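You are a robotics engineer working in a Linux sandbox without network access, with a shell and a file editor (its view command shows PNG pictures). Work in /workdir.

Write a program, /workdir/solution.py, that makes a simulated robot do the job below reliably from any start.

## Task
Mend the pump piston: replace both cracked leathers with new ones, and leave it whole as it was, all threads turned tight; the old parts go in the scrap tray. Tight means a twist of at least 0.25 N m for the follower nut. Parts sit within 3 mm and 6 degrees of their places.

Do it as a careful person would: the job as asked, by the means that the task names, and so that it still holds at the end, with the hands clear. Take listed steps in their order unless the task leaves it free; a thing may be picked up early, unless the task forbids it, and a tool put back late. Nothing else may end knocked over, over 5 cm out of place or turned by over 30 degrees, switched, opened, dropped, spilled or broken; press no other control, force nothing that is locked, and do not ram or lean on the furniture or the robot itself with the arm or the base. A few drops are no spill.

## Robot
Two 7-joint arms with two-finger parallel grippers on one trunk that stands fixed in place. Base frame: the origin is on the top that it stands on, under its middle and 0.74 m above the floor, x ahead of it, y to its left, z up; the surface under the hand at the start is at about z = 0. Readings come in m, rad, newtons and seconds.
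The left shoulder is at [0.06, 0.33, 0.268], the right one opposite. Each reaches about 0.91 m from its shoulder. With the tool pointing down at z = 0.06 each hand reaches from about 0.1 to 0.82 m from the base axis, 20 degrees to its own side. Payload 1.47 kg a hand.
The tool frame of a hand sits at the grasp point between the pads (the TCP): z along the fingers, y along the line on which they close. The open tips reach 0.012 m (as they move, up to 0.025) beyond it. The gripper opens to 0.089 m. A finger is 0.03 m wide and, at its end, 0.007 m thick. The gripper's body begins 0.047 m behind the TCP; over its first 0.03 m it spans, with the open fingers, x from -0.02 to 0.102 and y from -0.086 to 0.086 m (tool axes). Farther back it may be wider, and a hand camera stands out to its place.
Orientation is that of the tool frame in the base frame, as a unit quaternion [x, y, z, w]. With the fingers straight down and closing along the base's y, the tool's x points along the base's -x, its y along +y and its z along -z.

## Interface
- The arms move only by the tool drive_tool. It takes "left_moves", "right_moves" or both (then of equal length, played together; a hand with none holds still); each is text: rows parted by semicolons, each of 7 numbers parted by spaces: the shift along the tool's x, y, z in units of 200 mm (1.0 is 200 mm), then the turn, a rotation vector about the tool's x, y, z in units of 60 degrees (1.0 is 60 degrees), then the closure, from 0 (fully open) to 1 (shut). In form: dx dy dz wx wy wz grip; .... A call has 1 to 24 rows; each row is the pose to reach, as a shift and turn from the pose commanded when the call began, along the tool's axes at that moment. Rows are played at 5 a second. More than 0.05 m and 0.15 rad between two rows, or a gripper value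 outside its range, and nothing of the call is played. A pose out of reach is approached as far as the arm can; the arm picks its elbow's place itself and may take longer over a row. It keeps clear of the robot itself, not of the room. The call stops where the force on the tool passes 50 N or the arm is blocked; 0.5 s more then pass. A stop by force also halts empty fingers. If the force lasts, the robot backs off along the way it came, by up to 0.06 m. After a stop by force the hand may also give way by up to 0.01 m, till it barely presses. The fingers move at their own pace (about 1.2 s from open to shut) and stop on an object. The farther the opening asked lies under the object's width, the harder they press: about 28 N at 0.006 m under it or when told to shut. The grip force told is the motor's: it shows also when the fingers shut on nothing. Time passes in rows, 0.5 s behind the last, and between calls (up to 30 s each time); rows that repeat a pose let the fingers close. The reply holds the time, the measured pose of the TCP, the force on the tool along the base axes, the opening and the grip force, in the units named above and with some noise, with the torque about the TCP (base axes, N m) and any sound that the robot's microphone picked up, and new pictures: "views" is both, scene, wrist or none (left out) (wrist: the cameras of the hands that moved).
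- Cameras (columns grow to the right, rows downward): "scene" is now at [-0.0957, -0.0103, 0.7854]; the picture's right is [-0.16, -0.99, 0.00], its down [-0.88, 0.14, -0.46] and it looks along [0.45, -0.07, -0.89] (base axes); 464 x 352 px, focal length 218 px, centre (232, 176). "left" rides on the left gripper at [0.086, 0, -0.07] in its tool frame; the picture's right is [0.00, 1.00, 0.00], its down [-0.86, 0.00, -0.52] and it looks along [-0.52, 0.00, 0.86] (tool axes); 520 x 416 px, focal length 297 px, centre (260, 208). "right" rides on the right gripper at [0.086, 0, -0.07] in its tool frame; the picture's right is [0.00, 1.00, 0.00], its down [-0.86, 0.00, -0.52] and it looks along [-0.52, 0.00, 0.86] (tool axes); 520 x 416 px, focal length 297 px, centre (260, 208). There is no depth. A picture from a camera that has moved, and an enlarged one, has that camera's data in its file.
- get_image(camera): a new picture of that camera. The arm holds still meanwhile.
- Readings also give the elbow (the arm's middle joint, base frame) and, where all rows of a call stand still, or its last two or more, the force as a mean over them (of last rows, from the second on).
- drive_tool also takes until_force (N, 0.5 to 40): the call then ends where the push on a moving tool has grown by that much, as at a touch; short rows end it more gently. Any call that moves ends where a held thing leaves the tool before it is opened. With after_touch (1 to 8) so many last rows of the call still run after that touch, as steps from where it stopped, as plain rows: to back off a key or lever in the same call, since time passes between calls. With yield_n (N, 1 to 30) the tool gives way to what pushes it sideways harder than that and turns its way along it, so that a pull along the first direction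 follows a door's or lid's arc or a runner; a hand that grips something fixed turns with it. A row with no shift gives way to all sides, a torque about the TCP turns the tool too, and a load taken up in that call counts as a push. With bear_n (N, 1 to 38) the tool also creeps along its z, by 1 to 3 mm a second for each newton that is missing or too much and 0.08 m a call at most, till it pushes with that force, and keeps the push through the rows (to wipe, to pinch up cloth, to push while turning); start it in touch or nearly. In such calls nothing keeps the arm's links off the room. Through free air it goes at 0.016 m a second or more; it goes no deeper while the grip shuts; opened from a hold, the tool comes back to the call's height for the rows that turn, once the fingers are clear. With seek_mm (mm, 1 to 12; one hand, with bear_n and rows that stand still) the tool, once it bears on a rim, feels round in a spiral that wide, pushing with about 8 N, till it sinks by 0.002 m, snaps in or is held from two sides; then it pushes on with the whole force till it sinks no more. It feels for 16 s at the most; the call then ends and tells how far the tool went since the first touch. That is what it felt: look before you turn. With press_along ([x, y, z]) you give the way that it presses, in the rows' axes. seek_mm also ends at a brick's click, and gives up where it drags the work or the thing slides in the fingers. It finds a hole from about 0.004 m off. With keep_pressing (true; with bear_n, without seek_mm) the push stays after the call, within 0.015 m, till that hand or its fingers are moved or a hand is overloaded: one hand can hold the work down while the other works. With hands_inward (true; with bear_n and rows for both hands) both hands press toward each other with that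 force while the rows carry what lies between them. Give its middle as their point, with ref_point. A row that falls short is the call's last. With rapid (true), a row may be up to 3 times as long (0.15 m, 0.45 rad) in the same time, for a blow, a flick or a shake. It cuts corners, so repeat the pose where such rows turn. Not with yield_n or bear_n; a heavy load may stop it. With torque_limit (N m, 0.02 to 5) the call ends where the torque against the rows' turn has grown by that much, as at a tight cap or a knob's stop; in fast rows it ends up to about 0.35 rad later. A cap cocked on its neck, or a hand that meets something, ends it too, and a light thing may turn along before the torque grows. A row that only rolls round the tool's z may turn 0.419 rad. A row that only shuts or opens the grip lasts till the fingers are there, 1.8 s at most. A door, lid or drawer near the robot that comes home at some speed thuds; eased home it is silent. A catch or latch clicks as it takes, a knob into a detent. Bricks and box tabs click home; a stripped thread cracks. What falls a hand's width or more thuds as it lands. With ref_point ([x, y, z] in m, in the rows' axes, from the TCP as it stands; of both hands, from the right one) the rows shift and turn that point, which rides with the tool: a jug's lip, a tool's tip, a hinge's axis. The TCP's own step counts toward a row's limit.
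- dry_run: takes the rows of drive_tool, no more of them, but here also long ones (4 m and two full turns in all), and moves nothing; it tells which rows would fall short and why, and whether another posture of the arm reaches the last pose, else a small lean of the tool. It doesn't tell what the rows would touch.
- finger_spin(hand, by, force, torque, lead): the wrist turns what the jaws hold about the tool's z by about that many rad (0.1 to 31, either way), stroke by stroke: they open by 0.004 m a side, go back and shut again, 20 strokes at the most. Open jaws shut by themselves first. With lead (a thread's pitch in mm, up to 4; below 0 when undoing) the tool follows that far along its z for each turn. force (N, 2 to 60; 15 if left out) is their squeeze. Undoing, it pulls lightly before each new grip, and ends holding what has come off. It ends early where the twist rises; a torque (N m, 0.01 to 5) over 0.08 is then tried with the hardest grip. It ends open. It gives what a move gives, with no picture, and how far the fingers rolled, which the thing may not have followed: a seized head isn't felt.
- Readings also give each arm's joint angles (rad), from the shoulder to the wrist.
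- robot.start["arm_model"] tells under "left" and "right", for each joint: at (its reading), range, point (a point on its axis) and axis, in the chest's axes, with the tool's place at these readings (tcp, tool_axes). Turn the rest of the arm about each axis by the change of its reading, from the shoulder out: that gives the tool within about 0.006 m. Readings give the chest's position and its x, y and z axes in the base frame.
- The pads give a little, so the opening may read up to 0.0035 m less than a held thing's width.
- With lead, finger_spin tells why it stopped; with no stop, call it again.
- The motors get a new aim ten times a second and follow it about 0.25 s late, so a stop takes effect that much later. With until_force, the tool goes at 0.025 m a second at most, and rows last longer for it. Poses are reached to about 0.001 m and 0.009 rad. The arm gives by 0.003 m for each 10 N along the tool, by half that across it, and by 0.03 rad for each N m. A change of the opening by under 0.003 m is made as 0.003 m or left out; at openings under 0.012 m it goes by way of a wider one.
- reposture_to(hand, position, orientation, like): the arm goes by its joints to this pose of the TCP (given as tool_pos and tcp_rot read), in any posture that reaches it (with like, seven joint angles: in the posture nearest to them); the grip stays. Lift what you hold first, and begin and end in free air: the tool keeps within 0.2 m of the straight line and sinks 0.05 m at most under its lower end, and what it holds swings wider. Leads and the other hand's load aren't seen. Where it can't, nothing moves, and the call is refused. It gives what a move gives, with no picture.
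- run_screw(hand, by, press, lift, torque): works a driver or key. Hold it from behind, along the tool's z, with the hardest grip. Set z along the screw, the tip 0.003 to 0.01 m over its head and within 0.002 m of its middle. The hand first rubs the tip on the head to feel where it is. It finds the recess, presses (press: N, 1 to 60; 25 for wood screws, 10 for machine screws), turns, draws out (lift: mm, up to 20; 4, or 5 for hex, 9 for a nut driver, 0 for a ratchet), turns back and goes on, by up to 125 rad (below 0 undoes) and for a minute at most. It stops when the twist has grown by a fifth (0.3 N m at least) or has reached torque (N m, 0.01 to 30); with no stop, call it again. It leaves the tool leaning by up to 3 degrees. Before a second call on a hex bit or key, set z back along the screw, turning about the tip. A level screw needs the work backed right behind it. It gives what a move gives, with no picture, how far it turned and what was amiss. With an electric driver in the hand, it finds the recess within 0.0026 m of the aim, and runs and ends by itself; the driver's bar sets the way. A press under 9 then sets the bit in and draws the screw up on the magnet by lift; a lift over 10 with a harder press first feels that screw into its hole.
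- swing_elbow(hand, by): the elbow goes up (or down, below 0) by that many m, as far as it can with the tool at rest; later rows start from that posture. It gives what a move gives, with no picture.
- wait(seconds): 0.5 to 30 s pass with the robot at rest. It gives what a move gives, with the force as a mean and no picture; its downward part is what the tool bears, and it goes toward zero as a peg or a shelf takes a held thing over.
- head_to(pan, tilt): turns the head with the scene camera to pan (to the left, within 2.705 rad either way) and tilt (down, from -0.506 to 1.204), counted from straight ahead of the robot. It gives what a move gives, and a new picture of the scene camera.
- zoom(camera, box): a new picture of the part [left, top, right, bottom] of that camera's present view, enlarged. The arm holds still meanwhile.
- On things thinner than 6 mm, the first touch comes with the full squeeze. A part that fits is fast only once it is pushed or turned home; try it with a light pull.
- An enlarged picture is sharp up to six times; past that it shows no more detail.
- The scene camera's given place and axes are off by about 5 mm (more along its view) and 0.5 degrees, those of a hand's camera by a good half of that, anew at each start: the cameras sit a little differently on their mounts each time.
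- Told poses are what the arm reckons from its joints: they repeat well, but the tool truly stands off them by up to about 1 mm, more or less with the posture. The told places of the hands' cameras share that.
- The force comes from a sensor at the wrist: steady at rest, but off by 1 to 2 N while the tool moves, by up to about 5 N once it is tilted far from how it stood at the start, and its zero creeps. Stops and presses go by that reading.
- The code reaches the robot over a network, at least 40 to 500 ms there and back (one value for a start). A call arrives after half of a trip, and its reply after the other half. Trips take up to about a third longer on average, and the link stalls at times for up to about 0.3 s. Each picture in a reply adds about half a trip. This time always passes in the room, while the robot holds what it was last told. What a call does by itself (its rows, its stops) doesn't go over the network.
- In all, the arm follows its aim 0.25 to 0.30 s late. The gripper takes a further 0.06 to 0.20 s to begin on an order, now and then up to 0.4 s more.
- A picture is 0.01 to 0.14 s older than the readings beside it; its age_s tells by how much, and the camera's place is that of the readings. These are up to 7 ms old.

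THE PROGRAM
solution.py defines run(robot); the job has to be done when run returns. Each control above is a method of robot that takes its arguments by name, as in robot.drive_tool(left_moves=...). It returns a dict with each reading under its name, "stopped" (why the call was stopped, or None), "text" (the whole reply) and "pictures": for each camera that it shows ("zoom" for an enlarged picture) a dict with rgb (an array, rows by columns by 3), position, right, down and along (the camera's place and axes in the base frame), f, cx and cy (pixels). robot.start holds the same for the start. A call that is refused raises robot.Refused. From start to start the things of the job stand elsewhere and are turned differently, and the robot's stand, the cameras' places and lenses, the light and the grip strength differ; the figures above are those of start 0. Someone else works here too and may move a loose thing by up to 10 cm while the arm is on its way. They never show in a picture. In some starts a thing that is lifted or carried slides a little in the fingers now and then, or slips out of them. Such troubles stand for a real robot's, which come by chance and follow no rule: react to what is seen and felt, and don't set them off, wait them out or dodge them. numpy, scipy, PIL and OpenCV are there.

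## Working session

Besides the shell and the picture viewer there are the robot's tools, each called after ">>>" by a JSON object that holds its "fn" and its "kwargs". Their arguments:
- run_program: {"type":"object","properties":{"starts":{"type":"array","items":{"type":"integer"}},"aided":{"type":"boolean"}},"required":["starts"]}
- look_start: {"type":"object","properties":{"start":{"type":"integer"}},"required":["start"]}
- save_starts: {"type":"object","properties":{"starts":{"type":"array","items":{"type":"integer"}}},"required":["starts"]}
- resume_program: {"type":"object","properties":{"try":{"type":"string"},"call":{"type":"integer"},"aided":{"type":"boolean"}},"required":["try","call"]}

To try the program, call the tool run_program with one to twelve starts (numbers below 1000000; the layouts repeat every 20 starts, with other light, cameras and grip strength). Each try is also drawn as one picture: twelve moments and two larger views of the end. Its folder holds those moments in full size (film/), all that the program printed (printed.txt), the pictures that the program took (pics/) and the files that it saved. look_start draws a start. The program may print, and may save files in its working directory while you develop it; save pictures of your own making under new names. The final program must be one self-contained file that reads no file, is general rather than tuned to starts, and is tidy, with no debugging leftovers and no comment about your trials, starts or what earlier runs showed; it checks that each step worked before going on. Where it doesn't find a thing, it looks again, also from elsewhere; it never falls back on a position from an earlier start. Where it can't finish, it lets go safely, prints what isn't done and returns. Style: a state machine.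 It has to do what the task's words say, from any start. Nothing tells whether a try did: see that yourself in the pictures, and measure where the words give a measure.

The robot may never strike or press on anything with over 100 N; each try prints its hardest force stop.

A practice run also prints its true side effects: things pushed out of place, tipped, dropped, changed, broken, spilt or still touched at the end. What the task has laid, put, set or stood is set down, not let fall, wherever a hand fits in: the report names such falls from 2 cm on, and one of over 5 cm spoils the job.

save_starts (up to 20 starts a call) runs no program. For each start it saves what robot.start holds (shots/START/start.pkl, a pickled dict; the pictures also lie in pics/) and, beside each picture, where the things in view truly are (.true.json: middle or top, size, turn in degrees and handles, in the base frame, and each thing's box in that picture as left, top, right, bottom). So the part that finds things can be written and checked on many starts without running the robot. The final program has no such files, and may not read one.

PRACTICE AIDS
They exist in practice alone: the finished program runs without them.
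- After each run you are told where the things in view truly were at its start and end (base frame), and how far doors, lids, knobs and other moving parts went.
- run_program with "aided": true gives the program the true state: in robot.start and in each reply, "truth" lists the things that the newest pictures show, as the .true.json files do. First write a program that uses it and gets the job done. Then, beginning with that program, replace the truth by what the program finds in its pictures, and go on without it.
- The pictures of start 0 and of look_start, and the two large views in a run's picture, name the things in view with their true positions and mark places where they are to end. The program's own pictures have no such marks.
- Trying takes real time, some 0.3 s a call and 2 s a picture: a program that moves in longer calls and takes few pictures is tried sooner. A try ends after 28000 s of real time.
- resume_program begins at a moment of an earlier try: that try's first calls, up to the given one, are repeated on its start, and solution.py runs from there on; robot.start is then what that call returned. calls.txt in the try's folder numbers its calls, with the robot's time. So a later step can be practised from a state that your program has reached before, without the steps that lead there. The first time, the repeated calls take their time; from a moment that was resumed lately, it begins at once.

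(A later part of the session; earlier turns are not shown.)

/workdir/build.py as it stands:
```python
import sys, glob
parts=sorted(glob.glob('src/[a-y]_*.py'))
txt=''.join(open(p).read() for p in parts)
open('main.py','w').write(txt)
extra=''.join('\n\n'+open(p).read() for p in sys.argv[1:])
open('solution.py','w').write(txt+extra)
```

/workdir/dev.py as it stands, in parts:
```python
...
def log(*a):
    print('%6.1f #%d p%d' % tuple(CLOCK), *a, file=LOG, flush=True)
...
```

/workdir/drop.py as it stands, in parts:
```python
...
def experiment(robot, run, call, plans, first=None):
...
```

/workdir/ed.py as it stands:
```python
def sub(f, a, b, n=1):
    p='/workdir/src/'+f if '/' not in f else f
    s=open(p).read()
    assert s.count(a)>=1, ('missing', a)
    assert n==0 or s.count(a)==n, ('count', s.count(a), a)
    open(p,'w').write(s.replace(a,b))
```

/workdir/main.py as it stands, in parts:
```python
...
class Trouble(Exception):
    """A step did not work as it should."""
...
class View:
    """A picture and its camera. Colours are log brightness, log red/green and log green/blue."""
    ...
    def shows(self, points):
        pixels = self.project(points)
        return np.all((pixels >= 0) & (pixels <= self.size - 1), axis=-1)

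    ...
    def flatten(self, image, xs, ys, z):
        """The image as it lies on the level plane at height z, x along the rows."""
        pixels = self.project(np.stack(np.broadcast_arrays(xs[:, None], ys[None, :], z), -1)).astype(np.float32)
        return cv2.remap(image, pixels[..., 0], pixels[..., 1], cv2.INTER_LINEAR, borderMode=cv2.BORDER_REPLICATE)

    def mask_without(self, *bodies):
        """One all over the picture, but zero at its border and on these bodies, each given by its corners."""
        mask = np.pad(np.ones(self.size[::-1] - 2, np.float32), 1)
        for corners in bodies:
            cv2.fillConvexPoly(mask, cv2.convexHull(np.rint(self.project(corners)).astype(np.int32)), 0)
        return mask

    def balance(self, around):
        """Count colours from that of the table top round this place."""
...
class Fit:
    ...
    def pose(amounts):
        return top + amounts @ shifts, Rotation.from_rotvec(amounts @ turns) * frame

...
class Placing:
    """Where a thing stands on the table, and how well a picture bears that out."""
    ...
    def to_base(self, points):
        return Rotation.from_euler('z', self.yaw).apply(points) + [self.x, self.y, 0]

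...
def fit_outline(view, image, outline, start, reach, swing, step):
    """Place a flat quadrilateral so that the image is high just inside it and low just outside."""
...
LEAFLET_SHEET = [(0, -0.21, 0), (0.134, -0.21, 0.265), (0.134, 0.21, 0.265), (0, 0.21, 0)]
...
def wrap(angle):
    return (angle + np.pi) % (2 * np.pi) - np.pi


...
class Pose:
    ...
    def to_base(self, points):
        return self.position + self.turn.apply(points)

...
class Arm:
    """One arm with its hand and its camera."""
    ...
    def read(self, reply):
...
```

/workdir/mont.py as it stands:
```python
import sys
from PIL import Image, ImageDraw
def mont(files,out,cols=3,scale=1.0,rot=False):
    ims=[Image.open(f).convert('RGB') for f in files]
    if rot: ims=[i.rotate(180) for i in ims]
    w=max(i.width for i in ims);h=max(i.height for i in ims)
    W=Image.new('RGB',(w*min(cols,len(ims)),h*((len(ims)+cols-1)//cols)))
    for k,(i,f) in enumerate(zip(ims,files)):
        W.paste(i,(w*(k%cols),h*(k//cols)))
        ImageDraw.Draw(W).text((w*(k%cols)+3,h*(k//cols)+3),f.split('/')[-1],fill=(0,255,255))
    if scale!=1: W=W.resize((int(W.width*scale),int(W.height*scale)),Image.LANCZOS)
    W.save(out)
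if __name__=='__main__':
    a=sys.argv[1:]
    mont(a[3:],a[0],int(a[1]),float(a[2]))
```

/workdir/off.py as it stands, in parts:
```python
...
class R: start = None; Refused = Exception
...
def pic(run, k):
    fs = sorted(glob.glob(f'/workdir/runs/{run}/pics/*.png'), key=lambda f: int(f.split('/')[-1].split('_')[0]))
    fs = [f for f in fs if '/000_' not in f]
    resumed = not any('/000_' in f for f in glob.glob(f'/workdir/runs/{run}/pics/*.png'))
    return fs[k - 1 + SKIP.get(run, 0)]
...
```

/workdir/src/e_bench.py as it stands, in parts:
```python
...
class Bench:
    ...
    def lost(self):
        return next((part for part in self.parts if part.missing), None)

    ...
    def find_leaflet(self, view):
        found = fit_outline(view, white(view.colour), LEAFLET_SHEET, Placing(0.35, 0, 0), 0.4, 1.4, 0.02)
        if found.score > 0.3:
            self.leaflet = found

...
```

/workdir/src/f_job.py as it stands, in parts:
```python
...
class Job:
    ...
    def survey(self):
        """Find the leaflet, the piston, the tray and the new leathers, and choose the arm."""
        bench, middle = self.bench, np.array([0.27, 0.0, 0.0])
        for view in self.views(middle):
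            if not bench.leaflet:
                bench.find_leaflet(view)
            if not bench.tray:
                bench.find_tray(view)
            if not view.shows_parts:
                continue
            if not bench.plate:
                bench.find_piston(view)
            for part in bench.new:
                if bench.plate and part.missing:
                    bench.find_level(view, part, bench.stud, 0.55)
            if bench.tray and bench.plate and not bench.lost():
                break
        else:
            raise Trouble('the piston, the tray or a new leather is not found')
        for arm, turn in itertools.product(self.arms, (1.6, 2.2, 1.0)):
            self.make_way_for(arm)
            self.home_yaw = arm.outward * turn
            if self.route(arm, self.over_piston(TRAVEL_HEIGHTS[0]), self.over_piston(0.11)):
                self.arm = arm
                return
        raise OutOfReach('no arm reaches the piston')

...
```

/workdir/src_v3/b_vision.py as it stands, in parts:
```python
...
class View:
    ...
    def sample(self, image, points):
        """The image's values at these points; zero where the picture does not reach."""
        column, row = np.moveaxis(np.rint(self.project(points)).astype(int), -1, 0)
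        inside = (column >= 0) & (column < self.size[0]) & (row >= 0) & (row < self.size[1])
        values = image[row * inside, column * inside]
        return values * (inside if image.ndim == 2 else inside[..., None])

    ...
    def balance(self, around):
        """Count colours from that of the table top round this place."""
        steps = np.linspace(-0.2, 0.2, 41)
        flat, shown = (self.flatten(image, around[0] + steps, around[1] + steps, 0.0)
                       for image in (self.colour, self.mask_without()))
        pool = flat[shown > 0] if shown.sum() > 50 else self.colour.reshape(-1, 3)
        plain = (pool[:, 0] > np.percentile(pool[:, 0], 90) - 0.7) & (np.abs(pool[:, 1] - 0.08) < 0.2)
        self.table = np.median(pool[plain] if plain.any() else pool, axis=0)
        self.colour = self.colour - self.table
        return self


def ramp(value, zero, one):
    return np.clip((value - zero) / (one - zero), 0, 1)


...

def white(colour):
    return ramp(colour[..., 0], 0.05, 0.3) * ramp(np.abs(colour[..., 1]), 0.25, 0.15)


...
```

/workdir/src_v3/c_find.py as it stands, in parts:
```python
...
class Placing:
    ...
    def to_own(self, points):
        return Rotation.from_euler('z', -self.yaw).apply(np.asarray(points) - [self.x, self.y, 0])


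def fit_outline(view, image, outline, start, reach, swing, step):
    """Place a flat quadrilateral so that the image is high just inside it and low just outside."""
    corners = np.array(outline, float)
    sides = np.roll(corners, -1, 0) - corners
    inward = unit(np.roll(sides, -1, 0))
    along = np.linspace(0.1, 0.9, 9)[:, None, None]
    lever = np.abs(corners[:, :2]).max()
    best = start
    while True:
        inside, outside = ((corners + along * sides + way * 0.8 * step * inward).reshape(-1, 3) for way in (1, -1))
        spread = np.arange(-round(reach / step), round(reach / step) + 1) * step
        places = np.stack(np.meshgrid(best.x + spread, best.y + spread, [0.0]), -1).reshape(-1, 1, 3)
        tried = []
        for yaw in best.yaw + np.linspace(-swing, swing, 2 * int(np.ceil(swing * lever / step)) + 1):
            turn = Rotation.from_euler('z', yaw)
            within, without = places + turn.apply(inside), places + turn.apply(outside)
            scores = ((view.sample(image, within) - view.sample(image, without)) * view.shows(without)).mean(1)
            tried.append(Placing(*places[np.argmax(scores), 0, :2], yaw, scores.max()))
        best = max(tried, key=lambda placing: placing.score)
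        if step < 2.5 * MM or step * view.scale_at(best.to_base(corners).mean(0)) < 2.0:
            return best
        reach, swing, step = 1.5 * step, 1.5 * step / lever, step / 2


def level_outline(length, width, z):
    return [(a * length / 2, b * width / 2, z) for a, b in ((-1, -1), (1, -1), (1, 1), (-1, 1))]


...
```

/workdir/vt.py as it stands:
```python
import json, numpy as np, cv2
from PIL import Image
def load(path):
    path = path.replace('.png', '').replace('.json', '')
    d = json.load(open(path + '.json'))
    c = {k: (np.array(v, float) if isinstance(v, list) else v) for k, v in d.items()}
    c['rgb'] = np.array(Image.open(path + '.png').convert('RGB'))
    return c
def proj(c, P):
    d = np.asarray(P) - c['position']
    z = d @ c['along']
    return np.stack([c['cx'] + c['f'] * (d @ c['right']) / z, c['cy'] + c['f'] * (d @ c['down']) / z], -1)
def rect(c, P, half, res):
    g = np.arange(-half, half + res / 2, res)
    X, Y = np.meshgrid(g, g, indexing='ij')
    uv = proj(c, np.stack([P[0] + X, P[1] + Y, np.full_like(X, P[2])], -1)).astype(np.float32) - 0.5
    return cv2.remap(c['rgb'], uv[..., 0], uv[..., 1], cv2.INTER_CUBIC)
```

>>> {"fn": "save_starts", "kwargs": {"starts": [1100,1101,1102,1103,1104,1105,1106,1107,1108,1109,1110,1111,1112,1113,1114,1115,1116,1117,1118,1119]}}

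```text
shots/1100: start.pkl, pics/000_scene.true.json, pics/000_right.true.json, pics/000_left.true.json
shots/1101: start.pkl, pics/000_scene.true.json, pics/000_right.true.json, pics/000_left.true.json
shots/1102: start.pkl, pics/000_scene.true.json, pics/000_right.true.json, pics/000_left.true.json
shots/1103: start.pkl, pics/000_scene.true.json, pics/000_right.true.json, pics/000_left.true.json
shots/1104: start.pkl, pics/000_scene.true.json, pics/000_right.true.json, pics/000_left.true.json
shots/1105: start.pkl, pics/000_scene.true.json, pics/000_right.true.json, pics/000_left.true.json
shots/1106: start.pkl, pics/000_scene.true.json, pics/000_right.true.json, pics/000_left.true.json
shots/1107: start.pkl, pics/000_scene.true.json, pics/000_right.true.json, pics/000_left.true.json
shots/1108: start.pkl, pics/000_scene.true.json, pics/000_right.true.json, pics/000_left.true.json
shots/1109: start.pkl, pics/000_scene.true.json, pics/000_right.true.json, pics/000_left.true.json
shots/1110: start.pkl, pics/000_scene.true.json, pics/000_right.true.json, pics/000_left.true.json
shots/1111: start.pkl, pics/000_scene.true.json, pics/000_right.true.json, pics/000_left.true.json
shots/1112: start.pkl, pics/000_scene.true.json, pics/000_right.true.json, pics/000_left.true.json
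shots/1113: start.pkl, pics/000_scene.true.json, pics/000_right.true.json, pics/000_left.true.json
shots/1114: start.pkl, pics/000_scene.true.json, pics/000_right.true.json, pics/000_left.true.json
shots/1115: start.pkl, pics/000_scene.true.json, pics/000_right.true.json, pics/000_left.true.json
shots/1116: start.pkl, pics/000_scene.true.json, pics/000_right.true.json, pics/000_left.true.json
shots/1117: start.pkl, pics/000_scene.true.json, pics/000_right.true.json, pics/000_left.true.json
shots/1118: start.pkl, pics/000_scene.true.json, pics/000_right.true.json, pics/000_left.true.json
shots/1119: start.pkl, pics/000_scene.true.json, pics/000_right.true.json, pics/000_left.true.json
```

```bash
cd /workdir && cat shots/1000/pics/000_scene.true.json | head -c 900; echo; cat > t21.py <<'EOF'
from off import *
import json, pickle
rows=[]
for s in sorted(map(int, os.listdir('shots'))):
    for cam in ('scene','right','left'):
        p=load(f'shots/{s}/pics/000_{cam}.png'); v=View(p)
        steps=np.linspace(-0.15,0.15,61)
        around=np.array([0.22,-0.05]) if cam=='scene' else v.aim
        flat,shown=(v.flatten(im,around[0]+steps,around[1]+steps,0.0) for im in (v.colour,v.mask_without()))
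        pool=flat[shown>0]
        pool=pool[pool[:,0]>np.percentile(pool[:,0],90)-0.7]
        m=np.median(pool,0)
        v.balance(np.append(around[:2],0))
        noise=np.median(np.abs(np.diff(v.logs[...,1],axis=1)))
        rows.append((s,cam,*m,*v.table,noise, (p['rgb'].max(2)>=254).mean()))
pickle.dump(rows,open('/tmp/casts.pkl','wb'))
for cam in ('scene','right','left'):
    a=np.array([r[2:] for r in rows if r[1]==cam])
    print(cam, len(a)); print(np.round(np.percentile(a,[0,2,10,50,90,98,100],axis=0),2))
bad=[r for r in rows if max(abs(r[3]-r[6]),abs(r[4]-r[7]))>0.04]
for r in bad: print(r[0],r[1],np.round(r[2:8],2))
EOF
python3 t21.py
```

```text
{"time_s": 0.0, "things": [{"name": "spacer ring", "centre": [0.276, -0.092, 0.117], "size": [0.043, 0.043, 0.027], "yaw": -45.0, "tilt": 0, "foot_top_z": [0.104, 0.131]}, {"name": "new leather", "centre": [0.211, 0.091, 0.008], "size": [0.051, 0.051, 0.016], "yaw": -125.0, "tilt": 0, "foot_top_z": [0.0, 0.016], "box": [182, 198, 196, 211]}, {"name": "new leather", "centre": [0.143, 0.022, 0.008], "size": [0.051, 0.051, 0.016], "yaw": 151.0, "tilt": 0, "foot_top_z": [0.0, 0.016], "box": [203, 210, 217, 224]}, {"name": "follower nut", "centre": [0.276, -0.092, 0.143], "size": [0.042, 0.042, 0.016], "yaw": -45.0, "tilt": 0, "foot_top_z": [0.135, 0.151], "box": [225, 157, 238, 170]}, {"name": "cracked leather", "centre": [0.276, -0.092, 0.096], "size": [0.051, 0.051, 0.016], "yaw": -45.0, "tilt": 0, "foot_top_z": [0.088, 0.104], "box": [225, 170, 238, 177]}, {"name": "cracked leather", "cen
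scene 160
[[ 4.46 -0.04 -0.04  4.46 -0.04 -0.04  0.01  0.  ]
 [ 4.53  0.02  0.06  4.55  0.01  0.06  0.01  0.  ]
 [ 4.71  0.04  0.08  4.73  0.04  0.08  0.01  0.  ]
 [ 4.89  0.08  0.12  4.9   0.08  0.12  0.02  0.  ]
 [ 5.04  0.12  0.16  5.04  0.11  0.16  0.02  0.04]
 [ 5.11  0.16  0.19  5.12  0.16  0.19  0.02  0.09]
 [ 5.12  0.19  0.2   5.15  0.19  0.2   0.03  0.15]]
right 160
[[ 4.47 -0.31 -0.12  4.59 -0.08  0.02  0.01  0.  ]
 [ 4.58 -0.05  0.03  4.63 -0.05  0.03  0.01  0.  ]
 [ 4.73  0.01  0.05  4.75  0.01  0.05  0.01  0.  ]
 [ 4.93  0.06  0.11  4.94  0.06  0.11  0.01  0.  ]
 [ 5.17  0.1   0.15  5.13  0.1   0.15  0.02  0.  ]
 [ 5.3   0.12  0.18  5.29  0.12  0.18  0.02  0.01]
 [ 5.43  0.18  0.21  5.41  0.18  0.21  0.03  0.06]]
left 160
[[ 4.53 -0.07  0.01  4.56 -0.07  0.01  0.01  0.  ]
 [ 4.66 -0.01  0.02  4.65 -0.01  0.02  0.01  0.  ]
 [ 4.79  0.01  0.05  4.79  0.01  0.05  0.01  0.  ]
 [ 5.07  0.05  0.1   5.03  0.06  0.1   0.01  0.  ]
 [ 5.29  0.11  0.15  5.26  0.1   0.15  0.02  0.  ]
 [ 5.38  0.12  0.16  5.35  0.13  0.17  0.02  0.01]
 [ 5.43  0.15  0.18  5.4   0.14  0.19  0.03  0.09]]
1064 left [4.91 0.08 0.13 4.88 0.1  0.17]
1094 left [5.19 0.05 0.09 5.08 0.07 0.14]
1095 right [ 5.24 -0.31 -0.12  4.72 -0.08  0.14]
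```

```bash
cd /workdir && python3 -c "
from mont import mont
mont(['runs/043_start120/pics/000_scene.png','runs/043_start120/pics/000_right.png','runs/043_start120/pics/000_left.png','shots/1095/pics/000_scene.png','shots/1095/pics/000_right.png','shots/1095/pics/000_left.png'],'pics/m.png',3,0.8)
import pickle,numpy as np
rows=pickle.load(open('/tmp/casts.pkl','rb'))
for r in sorted(rows,key=lambda r:r[3])[:8]+sorted(rows,key=lambda r:r[3])[-5:]: print(r[0],r[1],np.round(r[2:],3))
print('noisy')
for r in sorted(rows,key=lambda r:-r[8])[:12]: print(r[0],r[1],np.round(r[2:],3))
print('dark')
for r in sorted(rows,key=lambda r:r[2])[:8]: print(r[0],r[1],np.round(r[2:],3))
print('bright')
for r in sorted(rows,key=lambda r:-r[2])[:8]: print(r[0],r[1],np.round(r[2:],3))
"
```

```text
1095 right [ 5.235e+00 -3.140e-01 -1.170e-01  4.720e+00 -7.900e-02  1.400e-01
  1.700e-02  3.000e-03]
1041 right [ 4.962 -0.076  0.017  4.955 -0.076  0.018  0.01   0.   ]
11 right [ 5.3   -0.073  0.031  5.306 -0.063  0.041  0.008  0.046]
1116 left [ 5.404 -0.073  0.018  5.35  -0.071  0.021  0.016  0.   ]
1000 right [ 4.636 -0.052  0.028  4.68  -0.051  0.026  0.012  0.   ]
38 scene [ 4.933 -0.044  0.083  4.918 -0.043  0.081  0.017  0.026]
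1079 left [ 5.165 -0.036  0.014  5.113 -0.035  0.019  0.007  0.   ]
1000 left [ 4.959 -0.035  0.008  4.928 -0.034  0.011  0.012  0.   ]
1112 scene [4.718 0.16  0.18  4.734 0.158 0.177 0.013 0.   ]
1092 scene [4.871 0.161 0.19  4.885 0.159 0.188 0.012 0.089]
3 scene [4.862e+00 1.660e-01 1.570e-01 4.904e+00 1.600e-01 1.520e-01 2.000e-02
 3.000e-03]
1092 right [4.785 0.184 0.193 4.812 0.182 0.191 0.009 0.   ]
1118 scene [4.904 0.191 0.194 4.91  0.19  0.191 0.018 0.061]
noisy
26 scene [4.772e+00 3.800e-02 9.800e-02 4.788e+00 3.900e-02 9.000e-02 3.000e-02
 1.000e-03]
1007 right [4.629 0.043 0.101 4.627 0.042 0.101 0.028 0.   ]
1055 left [4.596 0.076 0.145 4.642 0.072 0.142 0.027 0.   ]
18 scene [4.757 0.096 0.1   4.76  0.095 0.097 0.026 0.   ]
1038 right [4.971 0.025 0.009 4.851 0.032 0.017 0.025 0.   ]
1086 scene [4.895e+00 7.400e-02 1.280e-01 4.927e+00 7.500e-02 1.250e-01 2.500e-02
 1.000e-03]
1109 scene [4.76  0.046 0.074 4.767 0.045 0.072 0.024 0.   ]
1007 scene [4.539e+00 1.150e-01 1.250e-01 4.546e+00 1.120e-01 1.220e-01 2.400e-02
 1.000e-03]
1103 left [ 5.178 -0.009  0.078  5.155 -0.008  0.079  0.024  0.   ]
15 right [5.145 0.09  0.111 5.098 0.09  0.116 0.024 0.   ]
1026 left [4.629 0.063 0.139 4.62  0.064 0.141 0.024 0.   ]
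1064 scene [4.725 0.123 0.175 4.733 0.119 0.17  0.024 0.   ]
dark
1068 scene [4.459 0.071 0.154 4.464 0.066 0.151 0.023 0.116]
1087 right [4.471 0.093 0.162 4.608 0.088 0.153 0.009 0.   ]
1035 scene [4.472 0.061 0.131 4.473 0.059 0.128 0.021 0.   ]
1032 scene [4.521 0.137 0.168 4.547 0.133 0.163 0.015 0.008]
1007 left [4.529 0.115 0.126 4.564 0.112 0.119 0.021 0.   ]
1055 scene [4.531 0.06  0.12  4.535 0.059 0.118 0.011 0.149]
1007 scene [4.539e+00 1.150e-01 1.250e-01 4.546e+00 1.120e-01 1.220e-01 2.400e-02
 1.000e-03]
1036 scene [4.545 0.082 0.073 4.55  0.08  0.071 0.017 0.   ]
bright
6 right [5.43  0.013 0.037 5.413 0.014 0.036 0.009 0.01 ]
1104 left [5.43  0.044 0.086 5.404 0.044 0.086 0.007 0.016]
1116 left [ 5.404 -0.073  0.018  5.35  -0.071  0.021  0.016  0.   ]
1005 left [5.387 0.071 0.106 5.356 0.071 0.105 0.006 0.   ]
1052 left [5.382e+00 8.700e-02 1.160e-01 5.331e+00 8.900e-02 1.210e-01 7.000e-03
 2.000e-03]
39 left [5.379 0.019 0.056 5.361 0.021 0.059 0.02  0.   ]
1074 left [5.379 0.081 0.1   5.268 0.082 0.105 0.011 0.   ]
1021 left [5.369 0.079 0.135 5.203 0.102 0.137 0.006 0.017]
```

View /workdir/pics/m.png

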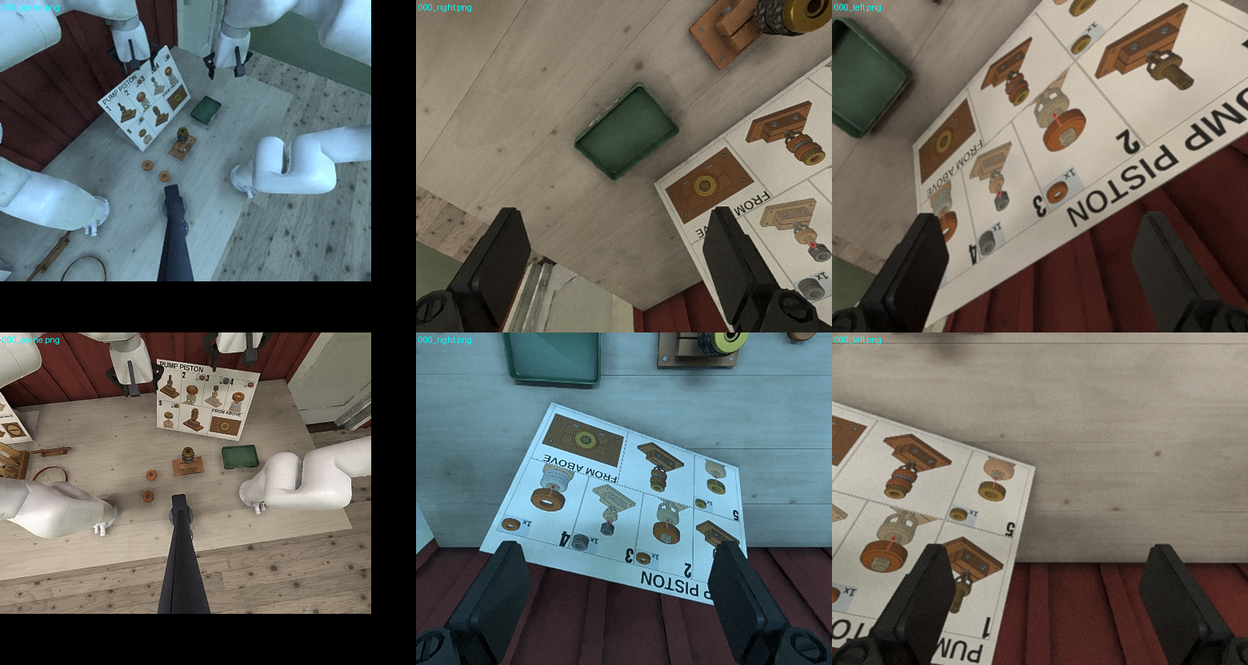

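```bash
cd /workdir && grep -h "survey leaf" runs/0[34]*/log.txt | sed -E 's/.*leaf \([^s]*s([0-9.]+)\) tray \([^s]*s([0-9.]+)\) plate \([^s]*s([0-9.]+)\).*/\1 \2/' | sort | awk '{printf "%s/%s ", $1,$2}'; echo
cat > t22.py <<'EOF'
from off import *
import pickle
def new(v, around):
    steps = np.linspace(-0.2, 0.2, 41)
    flat, shown = (v.flatten(image, around[0] + steps, around[1] + steps, 0.0) for image in (v.colour, v.mask_without()))
    pool = flat[shown > 0] if shown.sum() > 50 else v.colour.reshape(-1, 3)
    pool = pool[np.argsort(pool[:,0])]
    bright = pool[int(0.6*len(pool)):]
    cast = np.median(bright, axis=0)
    plain = (pool[:, 0] > np.percentile(pool[:, 0], 90) - 0.7) & (np.abs(pool[:, 1] - cast[1]) < 0.17)
    return np.median(pool[plain], axis=0)
fs=[f for f in glob.glob('runs/04[13]*/pics/*.png')+glob.glob('shots/*/pics/*.png') if 'zoom' not in f]
print(len(fs)); D=[]
for f in fs:
    v=View(load(f))
    if 'scene' in f: around=np.array([0.27,0,0])
    else:
        # tcp from camera
        x=-0.86*v.axes[1]-0.52*v.axes[2]; z=-0.52*v.axes[1]+0.86*v.axes[2]
        around=v.position-0.086*x+0.07*z
    n=new(v,around); v.balance(around)
    D.append(n-v.table)
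    if np.abs(n-v.table)[1:].max()>0.02 or abs(n-v.table)[0]>0.06: print(f, np.round(v.table,2), np.round(n,2))
print(np.percentile(np.abs(D),[50,90,99],axis=0))
EOF
python3 t22.py
```

```text
53.2/#27 0.36/0.58 0.44/0.76 0.49/0.83 0.52/0.70 0.54/0.71 0.55/0.94 0.56/0.95 0.56/0.96 0.58/0.84 0.62/0.83 0.62/0.93 0.63/0.92 0.64/0.93 0.67/0.80 0.68/0.83 0.69/0.88 0.71/0.76 0.72/0.81 0.73/0.80 0.73/0.98 0.81/0.70 
1138
runs/043_start120/pics/000_scene.png [4.58 0.03 0.12] [ 4.93 -0.2  -0.07]
runs/043_start120/pics/013_scene.png [4.58 0.03 0.11] [ 4.93 -0.2  -0.07]
shots/1095/pics/000_right.png [ 4.69 -0.08  0.17] [ 5.05 -0.29 -0.1 ]
[[0.0008 0.0001 0.0001]
 [0.0047 0.0004 0.0006]
 [0.0156 0.0017 0.0014]]
```

```bash
cd /workdir && cat > /tmp/e.py <<'EOF'
from ed import sub
sub('b_vision.py', '''        plain = (pool[:, 0] > np.percentile(pool[:, 0], 90) - 0.7) & (np.abs(pool[:, 1] - 0.08) < 0.2)
        self.table = np.median(pool[plain] if plain.any() else pool, axis=0)
''', '''        bright, brightest = np.percentile(pool[:, 0], (60, 90))
        cast = np.median(pool[pool[:, 0] >= bright, 1])
        plain = (pool[:, 0] > brightest - 0.7) & (np.abs(pool[:, 1] - cast) < 0.17)
        self.table = np.median(pool[plain] if plain.any() else pool, axis=0)
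''')
EOF
python3 /tmp/e.py; python3 build.py dev.py
cat > t23.py <<'EOF'
from off import *
import json, cv2
out=[]
seen=set()
for d in sorted(glob.glob('runs/0*_start*'), reverse=True):
    s=int(d.split('start')[1])
    fs=sorted([f for f in glob.glob(d+'/pics/*_scene.png') if '/000_' not in f], key=lambda f:int(f.split('/')[-1].split('_')[0]))
    if s in seen or not fs or not os.path.exists(d+'/pics/000_scene.png') or int(fs[0].split('/')[-1].split('_')[0])>25: continue
    seen.add(s)
    v=View(load(fs[0])).balance(np.array([0.27,0,0]))
    T=[t for t in json.load(open(f'shots/{s%20}/pics/000_scene.true.json'))['things'] if t['name']=='leaflet']
    f=fit_outline(v, white(v.colour), LEAFLET_SHEET, Placing(0.35,0,0),0.4,1.4,0.02)
    mid=f.to_base([0.067,0,0.133])
    err=min(np.linalg.norm(mid[:2]-t['centre'][:2]) for t in T)
    edge=f.to_base(np.array([(0.01,y,0.02) for y in np.linspace(-0.2,0.2,30)]+[(z*0.5,y,z) for y in (-0.2,0.2) for z in np.linspace(0.02,0.25,20)]))
    out.append((float(f.score),s,err,fs[0],np.median(v.sample(v.colour,edge),0)))
out.sort(key=lambda o:o[0])
for o in out[:14]: print('%.2f %d err %.3f'%o[:3], np.round(o[4],2))
print(len(out), max(o[2] for o in out))
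import pickle; pickle.dump(out,open('/tmp/leaf.pkl','wb'))
ims=[]
for o in out[:3]:
    p=load(o[3]); v=View(p).balance(np.array([0.27,0,0]))
    ims.append(np.vstack([p['rgb'][...,::-1],np.dstack([white(v.colour)*255]*3).astype(np.uint8)]))
cv2.imwrite('pics/m.png',np.hstack(ims))
EOF
python3 t23.py
```

```text
0.36 118 err 0.012 [ 0.06 -0.03 -0.07]
0.41 43 err 0.027 [ 0.25 -0.04 -0.03]
0.44 103 err 0.011 [ 0.21 -0.04 -0.06]
0.46 38 err 0.036 [ 0.24 -0.04 -0.05]
0.47 18 err 0.005 [ 0.17 -0.02 -0.02]
0.49 113 err 0.012 [ 0.23 -0.04 -0.07]
0.50 14 err 0.022 [ 0.2  -0.04 -0.06]
0.52 3 err 0.012 [ 0.23 -0.04 -0.03]
0.52 105 err 0.027 [ 0.24 -0.03 -0.07]
0.53 26 err 0.036 [ 0.35 -0.03 -0.05]
0.54 56 err 0.013 [ 0.25 -0.04 -0.06]
0.54 109 err 0.029 [ 0.3  -0.04 -0.02]
0.54 6 err 0.023 [ 0.31 -0.04 -0.03]
0.54 107 err 0.038 [ 0.27 -0.03 -0.03]
54 0.03805259518088093
```

View /workdir/pics/m.png

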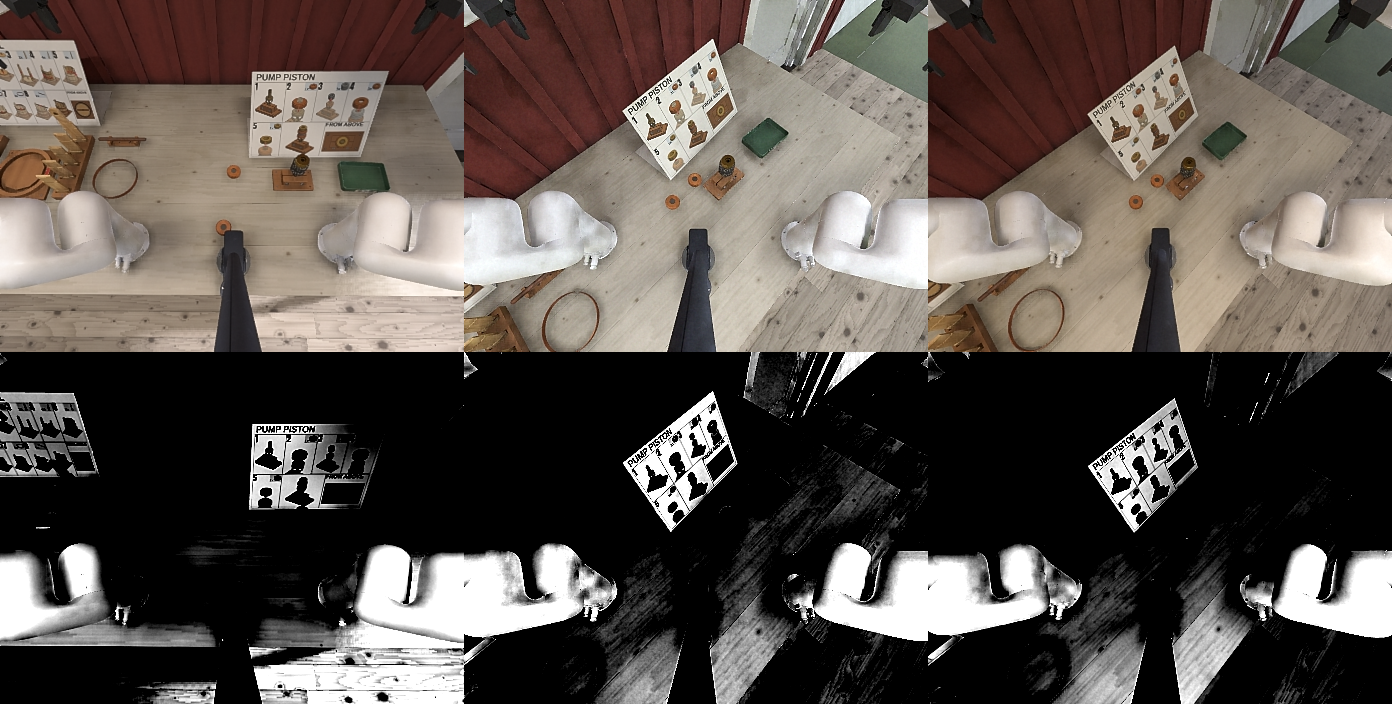

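```bash
cd /workdir && cat > t24.py <<'EOF'
from off import *
import json, cv2, pickle, re, inspect
from multiprocessing import Pool
out=pickle.load(open('/tmp/leaf.pkl','rb'))
src=open('src/c_find.py').read()
src=src[src.index('def fit_outline'):src.index('def level_outline')]
src=src.replace("scores = ((view.sample(image, within) - view.sample(image, without)) * view.shows(without)).mean(1)",
 "scores = (np.clip(view.sample(image, within) - view.sample(image, without), -1, 1) * view.shows(without)* view.shows(within)).mean(1)")
H=dict(G); exec(src,H); fo=H['fit_outline']
def paper(c,k,w):
    return cv2.morphologyEx(c[...,0]-w*(c[...,1]+c[...,2]), cv2.MORPH_CLOSE, np.ones((k,k)))/0.25
def one(o):
    s=o[1]; v=View(load(o[3])).balance(np.array([0.27,0,0]))
    T=min([t for t in json.load(open(f'shots/{s%20}/pics/000_scene.true.json'))['things'] if t['name']=='leaflet'],key=lambda t:abs(t['centre'][1]))
    r=[]
    for im in (white(v.colour), paper(v.colour,1,1), paper(v.colour,5,1), paper(v.colour,7,0), paper(v.colour,9,1)):
        f=fo(v, im, LEAFLET_SHEET, Placing(0.35,0,0),0.4,1.4,0.02)
        e=f.to_own(T['centre'])
        r.append([f.score,e[0],e[1],np.degrees(wrap(f.yaw-np.radians(T['yaw']+90)))])
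    return s,T['size'],r
with Pool(4) as P: R=P.map(one,out)
print({tuple(r[1]) for r in R})
A=np.array([r[2] for r in R])
for k in range(A.shape[1]): print(k, np.round(np.percentile(A[:,k],[0,10,50,90,100],axis=0).T,3).tolist())
EOF
nproc; python3 t24.py
```

```text
2
{(0.42, 0.193, 0.265)}
0 [[0.358, 0.495, 0.624, 0.716, 0.812], [0.072, 0.078, 0.088, 0.097, 0.105], [-0.019, -0.009, -0.0, 0.01, 0.015], [-6.652, -1.495, 0.0, 1.007, 2.221]]
1 [[0.513, 0.609, 0.749, 0.799, 0.897], [0.074, 0.081, 0.091, 0.1, 0.105], [-0.02, -0.008, -0.0, 0.007, 0.017], [-6.348, -1.045, -0.364, 1.075, 2.931]]
2 [[0.562, 0.617, 0.725, 0.792, 0.93], [0.072, 0.082, 0.091, 0.099, 0.105], [-0.02, -0.007, -0.0, 0.008, 0.015], [-5.093, -1.023, 0.0, 1.575, 3.126]]
3 [[0.54, 0.605, 0.722, 0.79, 0.946], [0.074, 0.081, 0.091, 0.097, 0.105], [-0.019, -0.008, 0.0, 0.008, 0.015], [-3.728, -1.689, -0.267, 1.188, 3.076]]
4 [[0.551, 0.66, 0.74, 0.811, 0.943], [0.074, 0.082, 0.091, 0.097, 0.105], [-0.019, -0.007, -0.001, 0.009, 0.015], [-2.417, -1.0, -0.11, 1.129, 3.076]]
```

```bash
cd /workdir && cat > /tmp/e.py <<'EOF'
from ed import sub
sub('b_vision.py', '''def white(colour):
    return ramp(colour[..., 0], 0.05, 0.3) * ramp(np.abs(colour[..., 1]), 0.25, 0.15)
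''', '''def paleness(colour):
    """Higher by about one on paper than on what lies round it; the print on the paper is closed over."""
    return 4 * cv2.morphologyEx(colour[..., 0] - colour[..., 1] - colour[..., 2], cv2.MORPH_CLOSE, np.ones((9, 9)))
''')
sub('c_find.py', '''            scores = ((view.sample(image, within) - view.sample(image, without)) * view.shows(without)).mean(1)
''', '''            steps = np.clip(view.sample(image, within) - view.sample(image, without), -1, 1)
            scores = (steps * view.shows(within) * view.shows(without)).mean(1)
''')
sub('e_bench.py', 'white(view.colour)', 'paleness(view.colour)')
EOF
python3 /tmp/e.py; python3 build.py dev.py
cat > t25.py <<'EOF'
from off import *
import json, cv2, pickle, re, inspect
from multiprocessing import Pool
fs=[(120,pic('043_start120',k)) for k in range(1,8)]+[(s,f'shots/{s}/pics/000_{c}.png') for s in range(1000,1040) for c in ('scene','right','left')]
def one(o):
    s,f_=o; v=View(load(f_)); v.balance(np.array([0.27,0,0]))
    T=min([t for t in json.load(open(f'shots/{s%20}/pics/000_scene.true.json'))['things'] if t['name']=='leaflet'],key=lambda t:abs(t['centre'][1]))
    f=fit_outline(v, paleness(v.colour), LEAFLET_SHEET, Placing(0.35,0,0),0.4,1.4,0.02)
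    e=f.to_own(T['centre'])
    return f_, [f.score,e[0]-0.0965,e[1],np.degrees(wrap(f.yaw-np.radians(T['yaw']+90)))]
with Pool(2) as P: R=P.map(one,fs)
for f,r in R[:7]: print(f,np.round(r,3))
for cam in ('scene','right','left'):
    A=np.array([r for f,r in R[7:] if cam in f]); ok=(np.hypot(A[:,1],A[:,2])<0.035)&(np.abs(A[:,3])<7)
    print(cam,'good',np.round(np.sort(A[ok,0]),2),'\n   bad',np.round(np.sort(A[~ok,0]),2))
EOF
time python3 t25.py
```

```text
/workdir/runs/043_start120/pics/013_scene.png [ 0.672 -0.003 -0.011 -0.219]
/workdir/runs/043_start120/pics/014_zoom.png [ 0.538 -0.001 -0.011 -0.901]
/workdir/runs/043_start120/pics/015_zoom.png [ 0.324  0.024 -0.408  1.145]
/workdir/runs/043_start120/pics/016_zoom.png [ 0.184  0.371 -0.019 -8.977]
/workdir/runs/043_start120/pics/024_right.png [ 0.214  0.115 -0.442 37.664]
/workdir/runs/043_start120/pics/029_right.png [  0.11    0.378   0.352 -92.956]
/workdir/runs/043_start120/pics/034_right.png [ 0.267  0.002 -0.005 -0.219]
scene good [0.55 0.61 0.62 0.65 0.65 0.66 0.66 0.67 0.67 0.68 0.68 0.69 0.71 0.71 0.71 0.71 0.72 0.73 0.74 0.74 0.74 0.74 0.74 0.74 0.75 0.75 0.75 0.75 0.76 0.76 0.76 0.77 0.78 0.79 0.79 0.8  0.81 0.86 0.87 0.9 ] 
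   bad []
right good [0.38 0.39 0.39 0.42 0.43 0.43 0.43 0.44 0.44 0.45 0.46 0.47 0.48 0.48 0.48 0.49 0.5  0.51 0.51 0.51 0.53 0.53 0.54 0.54 0.55 0.55 0.55 0.55 0.56 0.56 0.57 0.58 0.58 0.59 0.6  0.6  0.62] 
   bad [0.1  0.18 0.23]
left good [0.28 0.33 0.34 0.34 0.35 0.37 0.38 0.38 0.38 0.4  0.4  0.4  0.43 0.43 0.45 0.45 0.45 0.46 0.47 0.47 0.48 0.49 0.49 0.49 0.49 0.49 0.56 0.57 0.59 0.6  0.63 0.63] 
   bad [0.1  0.12 0.16 0.18 0.19 0.21 0.27 0.28]
real	0m27.844s
user	0m51.406s
sys	0m1.921s
```

```bash
cd /workdir && cat > /tmp/e.py <<'EOF'
from ed import sub
sub('e_bench.py', 'if found.score > 0.3:', 'if found.score > 0.37:')
sub('f_job.py', '''            if bench.tray and bench.plate and not bench.lost():
                break
        else:
            raise Trouble('the piston, the tray or a new leather is not found')''', '''            if bench.leaflet and bench.tray and bench.plate and not bench.lost():
                break
        else:
            raise Trouble('the leaflet, the piston, the tray or a new leather is not found')''')
EOF
python3 /tmp/e.py; sed -n '/#2[0-9][0-9] .*STATE fetch upper/,/STATE tighten/p' runs/043_start117/log.txt | cut -c1-180 | awk '/dry:/{n++; if(n%40!=1) next} {print}' | head -70
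```

```text
 549.1 #237 p45 STATE fetch upper new leather [ 1.   0.2  0.6  1.9 -0.2  1.1  0.9]
 549.1 #238 p45     dry: right hand would fall short: row 1, 2, 7 (row 1: the arm would meet the other arm; short by 0.032 m and 0.0 rad; another posture of the arm reaches th
 549.1 #278 p45     dry: right hand would fall short: row 1, 2, 3, 4, 5, 6, 7, 8, 9, 10, 11 (row 1: the arm would meet the other arm; short by 0.032 m and 0.0 rad; another pos
 549.1 #318 p45     dry: right hand would fall short: row 1, 2, 3, 4, 5, 6, 7, 8, 9, 10 (row 1: the arm would meet the other arm; short by 0.032 m and 0.0 rad; another posture
 549.1 #358 p45     dry: right hand would fall short: row 1, 2, 3, 4, 5, 6, 7, 8, 9, 10, 11 (row 1: the arm would meet the other arm; short by 0.032 m and 0.0 rad; another pos
 549.1 #398 p45     dry: right hand would fall short: row 1, 2, 3, 4, 5, 6, 7, 8, 9, 10 (row 1: the arm would meet the other arm; short by 0.032 m and 0.0 rad; no clear postur
 549.1 #417 p45    plan None
 634.1 #421 p45    reposture right [ 1.1 -0.7 -0.3  1.5 -0.3  2.3 -1.5]
 637.6 #423 p45    reposture left [ 0.1 -0.6  0.   1.6  0.   2.2 -1.5]
 637.6 #444 p45     dry: left hand would fall short: row 6, 7, 8, 9, 10 (row 6: joint 2, 4 at its end (1 is at the shoulder); short by 0.057 m and 0.0 rad; another posture of 
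 637.6 #484 p45     dry: left hand would fall short: row 4, 5, 6, 7, 8, 9, 10 (row 4: joint 2, 4 at its end (1 is at the shoulder); short by 0.072 m and 0.0 rad; another postu
 637.6 #493 p45    plan left yaw -180 lean -0.2 via [[0.25, 0.319, 0.55], [0.3, 0.263, 0.22], [0.159, 0.207, 0.22], [0.159, 0.207, 0.098]]
 675.2 #497 p46       fit s0.82 d [-1.95 -3.88  0.  ] col [-0.37  0.35  0.27]
 675.2 #497 p46    find_level upper new leather True [0.1542 0.2033 0.016 ]
 678.4 #499 p47       fit s0.88 d [0.61 0.42 0.  ] col [-0.25  0.34  0.27]
 678.4 #499 p47    find_level upper new leather True [0.1548 0.2037 0.016 ]
 684.7 #501 p48       fit s0.62 d [ 1.03 -0.17  0.  ] col [-0.5   0.32  0.22]
 684.7 #501 p48    find_level upper new leather True [0.1558 0.2035 0.016 ]
 690.4 #505 p49       fit s0.51 d [ 0.4  -2.11 -0.67] col [-0.48  0.31  0.2 ]
 690.4 #505 p49    measure_held [ 0.009   2.112  12.7268] tilt -13.1 base [0.1565 0.2015 0.0553] gap 0.0509 F [ 0.5 -0.2 -0.4]
 690.4 #505 p49 STATE lay_aside upper new leather [ 1.6 -1.4 -1.2  3.1 -1.   1.4  1.5]
 690.4 #506 p49    plan left yaw -135 lean 0.0 via [[0.159, 0.204, 0.22], [0.294, 0.207, 0.22], [0.294, 0.207, 0.098]]
 700.1 #511 p51       fit s0.76 d [-2.01 -3.12 -2.16] col [-0.66  0.34  0.26]
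 700.1 #511 p51    measure_held [-3.0491  2.8961 15.6389] tilt -11.6 base [0.2906 0.2001 0.0589] gap 0.0509 F [ 0.4  0.  -0.7]
 705.9 #513 p51     drive_tool stopped in row 7 (left hand): TOUCH
 709.7 #516 p52       fit s0.85 d [1.82 1.43 0.  ] col [-0.33  0.38  0.3 ]
 709.7 #516 p52    find_level upper new leather True [0.2955 0.204  0.016 ]
 709.7 #516 p52 STATE fetch upper new leather [ 1.5 -1.2 -1.3  2.8 -0.9  1.2  1.9]
 721.5 #520 p52    reposture left [ 1.1 -0.7 -0.3  1.5 -0.3  2.3 -1.5]
 725.0 #522 p52    reposture right [ 0.1 -0.6 -0.   1.6 -0.   2.2 -1.5]
 725.0 #523 p52    plan right yaw -90 lean 0.0 via [[0.25, -0.32, 0.55], [0.295, 0.204, 0.22], [0.295, 0.204, 0.095]]
 732.0 #526 p53       fit s0.84 d [-0.66  0.76  0.  ] col [-0.4   0.37  0.32]
 732.0 #526 p53    find_level upper new leather True [0.2948 0.2048 0.016 ]
 735.0 #528 p54       fit s0.88 d [-0.82  1.36  0.  ] col [-0.6   0.38  0.33]
 735.0 #528 p54    find_level upper new leather True [0.294  0.2061 0.016 ]
 739.6 #530 p55       fit s0.90 d [-0.51  0.6   0.  ] col [-0.9   0.36  0.25]
 739.6 #530 p55    find_level upper new leather True [0.2935 0.2067 0.016 ]
 745.3 #534 p56       fit s0.86 d [ 0.07 -0.24  0.06] col [-1.    0.35  0.25]
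 745.3 #534 p56    measure_held [-0.671   0.0656  9.8448] tilt 0.3 base [0.2936 0.2062 0.0557] gap 0.0509 F [ 0.1 -1.3 -0.5]
 745.3 #534 p56 STATE thread_on upper new leather [ 0.5  0.8  0.8  1.7 -0.7  1.  -0. ]
 752.4 #539 p57       fit s0.81 d [-0.05 -0.03  0.08] col [-0.62  0.36  0.29]
 752.4 #539 p57    measure_held [-0.6982  0.0191  9.7692] tilt 0.4 base [0.179  0.0909 0.1755] gap 0.0509 F [-0.5 -0.7 -0.6]
 762.2 #546 p58       fit s0.75 d [-0.02 -0.09 -0.22] col [-0.77  0.34  0.27]
 762.2 #546 p58    measure_held [-0.7924  0.0005  9.9854] tilt 0.3 base [0.1799 0.09   0.1348] gap 0.0509 F [ 0.3 -0.5  0.8]
 766.5 #549 p59       fit s0.70 d [ 0.37 -0.64 -0.33] col [-0.45  0.39  0.35]
 766.5 #549 p59    sight_on_piston True [0.1801 0.09   0.1347]
 766.5 #549 p59 STATE fetch follower nut [ 0.  -0.2  1.2  2.2  0.3  1.  -0.4]
 773.6 #552 p59    reposture right [ 1.  -0.   0.2  1.6  0.   1.6 -0.4]
 773.6 #553 p59    plan right yaw -90 lean 0.0 via [[0.25, 0.092, 0.399], [0.307, 0.056, 0.22], [0.307, 0.056, 0.097]]
 778.3 #556 p60       fit s0.81 d [ 0.59 -1.25  0.  ] col [-0.51  0.17  0.56]
 778.3 #556 p60    find_level follower nut True [0.3075 0.0547 0.016 ]
 781.2 #558 p61       fit s0.83 d [-0.68  1.43  0.  ] col [-0.66  0.15  0.53]
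 781.2 #558 p61    find_level follower nut True [0.3068 0.0561 0.016 ]
 785.6 #560 p62       fit s0.88 d [0.02 0.72 0.  ] col [-0.17  0.11  0.45]
 785.6 #560 p62    find_level follower nut True [0.3068 0.0568 0.016 ]
 791.4 #564 p63       fit s0.90 d [ 0.12 -0.28 -0.27] col [-0.18  0.11  0.45]
 791.4 #564 p63    measure_held [-0.3054  0.1187 11.2759] tilt 0.6 base [0.3062 0.0561 0.0559] gap 0.0416 F [-0.3 -0.8 -1.8]
 791.4 #564 p63 STATE thread_on follower nut [ 0.9  0.2  0.1  2.3 -0.1  0.6 -0.5]
 798.3 #569 p64       fit s0.90 d [-0.03  0.39  0.45] col [-0.4   0.11  0.46]
 798.3 #569 p64    measure_held [ 0.0937  0.0704 10.8278] tilt 0.5 base [0.1804 0.0897 0.1754] gap 0.0416 F [ 0.  -0.6 -1.6]
 803.2 #573 p65       fit s0.88 d [-0.03  0.17 -0.23] col [-0.4   0.12  0.46]
 803.2 #573 p65    measure_held [ 0.2597  0.0359 11.0568] tilt 1.2 base [0.1798 0.0905 0.1571] gap 0.0413 F [-1.3  2.4 -1.1]
 805.6 #574 p65 STATE tighten  [ 0.9 -0.   0.3  2.3  0.   0.9 -0.3]
```

```bash
cd /workdir && sed -n '/STATE thread_on follower/,$p' runs/043_start118/log.txt | cut -c1-200 | head -24; sed -n '295,300p' runs/043_start118/calls.txt
```

```text
 539.7 #281 p65 STATE thread_on follower nut [ 0.6 -0.3  0.5  2.9  0.3  0.6 -0.7]
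 545.6 #286 p66       fit s0.80 d [-0.02  0.27  0.28] col [-0.73  0.08  0.36]
 545.6 #286 p66    measure_held [0.6879 0.1129 9.6395] tilt 0.4 base [ 0.2808 -0.2096  0.1753] gap 0.0404 F [ 0.4  0.5 -1. ]
 552.4 #292 p66     drive_tool stopped in row 4 (right hand): TOUCH
 570.0 #294 p67       fit s0.83 d [0.02 0.31 0.66] col [-0.74  0.08  0.36]
 570.0 #294 p67    measure_held [1.0233 0.1449 8.9899] tilt 2.1 base [ 0.2794 -0.2097  0.1581] gap 0.0404 F [16.3  6.6  2.7]
 572.9 #295 p67 STATE tighten  [ 0.4 -0.8  0.   2.9  0.1  1.  -1.1]
 575.3 #297 p67   TROUBLE the right arm fell short of its goal ['tighten', 'reach_round', 'move']
 575.3 #297 p67 STATE regroup  [ 0.4 -0.7  0.1  2.8  0.   1.1 -1.1]
 575.3 #297 p67 STATE recover  [ 0.4 -0.7  0.1  2.8  0.   1.1 -1.1]
 583.8 #302 p67    reposture right [ 0.5 -0.7  0.   2.2 -0.   1.7 -1. ]
 583.8 #302 p67 STATE tighten  [ 0.5 -0.7  0.   2.2 -0.   1.7 -1. ]
 662.5 #309 p67     finger_spin fingers rolled: 20.42 | strokes: 7
 662.5 #310 p68       fit s0.79 d [-0.57  0.06 -5.76] col [-1.15  0.33  0.6 ]
 662.5 #310 p68    sight_on_piston True [ 0.2803 -0.21    0.1523]
 702.6 #315 p68     finger_spin fingers rolled: 5.149 | strokes: 4 | stopped: the twist at the wrist rose to the torque asked for
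 702.6 #316 p69       fit s0.85 d [-0.07 -0.49 -0.89] col [-0.2   0.12  0.5 ]
 702.6 #316 p69    sight_on_piston True [ 0.2803 -0.21    0.1514]
 702.6 #316 p69 STATE inspect  [ 0.1 -0.8  0.4  2.8  0.3  1.1  0.9]
 714.8 #321 p69    reposture right [ 1.1 -0.7 -0.3  1.6 -0.3  2.3 -1.5]
 716.0 #323 p71    find_tray True (0.294 -0.472 86 s0.45)
 716.0 #323 p71    is_in_tray True 0.18
 716.0 #323 p71    is_in_tray True 0.20
 716.0 #323 p71 END real 335 s
295 572.9 s drive_tool
296 574.4 s drive_tool
297 575.3 s drive_tool
298 576.6 s drive_tool
299 579.8 s drive_tool
300 581.7 s drive_tool
```

```bash
cd /workdir && python3 -c "
import pickle,numpy as np
s=pickle.load(open('shots/1018/start.pkl','rb'))
print(np.round(s['arm_model']['right']['range'],2).tolist())
"
cat > x1.py <<'EOF'
def run(robot):
    d = Arm.drive
    def drive(s, poses, **o):
        r = d(s, poses, **o)
        log('   drive', len(poses), 'goal', poses[-1].position, 'miss', np.round((s.pose.position - poses[-1].position) * 1000, 1), 'ang %.3f' % (s.pose.turn.inv() * poses[-1].turn).magnitude(), np.round(s.joints, 2), s.force)
        return r
    Arm.drive = drive
    global MOST_STEPS
    MOST_STEPS = 3
    experiment(robot, '043_start118', 281, {})
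EOF
python3 build.py dev.py drop.py x1.py
```

```text
[[-3.05, 3.05], [-2.02, 2.06], [-3.05, 3.05], [-0.05, 3.16], [-3.05, 3.05], [-1.66, 3.11], [-3.05, 3.05]]
```

>>> {"fn": "resume_program", "kwargs": {"try": "043_start118", "call": 281}}

```text
start 118: the program ran to its end; ended at 685 s after 35 calls; force stops 0; side effects: none; picture: runs/050_start118/film.png
truly, at the start (base frame, m): spacer ring middle [0.28, -0.21, 0.117], turned -90.0 degrees; new leather middle [0.107, 0.033, 0.008], turned -26.0 degrees; new leather middle [0.312, 0.0, 0.008], turned -159.0 degrees; follower nut middle [0.28, -0.21, 0.143], turned -90.0 degrees; cracked leather middle [0.28, -0.21, 0.096], turned -90.0 degrees; cracked leather middle [0.28, -0.21, 0.127], turned -90.0 degrees; scrap tray top [0.29, -0.46, 0.004], turned -93.0 degrees; scrap tray middle [0.29, -0.46, 0.014], turned -93.0 degrees; leaflet middle [0.472, -0.266, 0.133], turned -89.0 degrees
truly, at the end (base frame, m): spacer ring middle [0.28, -0.21, 0.117], turned -89.0 degrees; new leather middle [0.28, -0.21, 0.127], turned -27.0 degrees; new leather middle [0.281, -0.21, 0.096], turned 166.0 degrees; follower nut middle [0.28, -0.21, 0.143], turned -128.0 degrees; cracked leather middle [0.29, -0.494, 0.012], turned -88.0 degrees; cracked leather middle [0.294, -0.424, 0.012], turned -80.0 degrees; scrap tray top [0.29, -0.46, 0.004], turned -93.0 degrees
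The piston is mended and the nut is tight.
```

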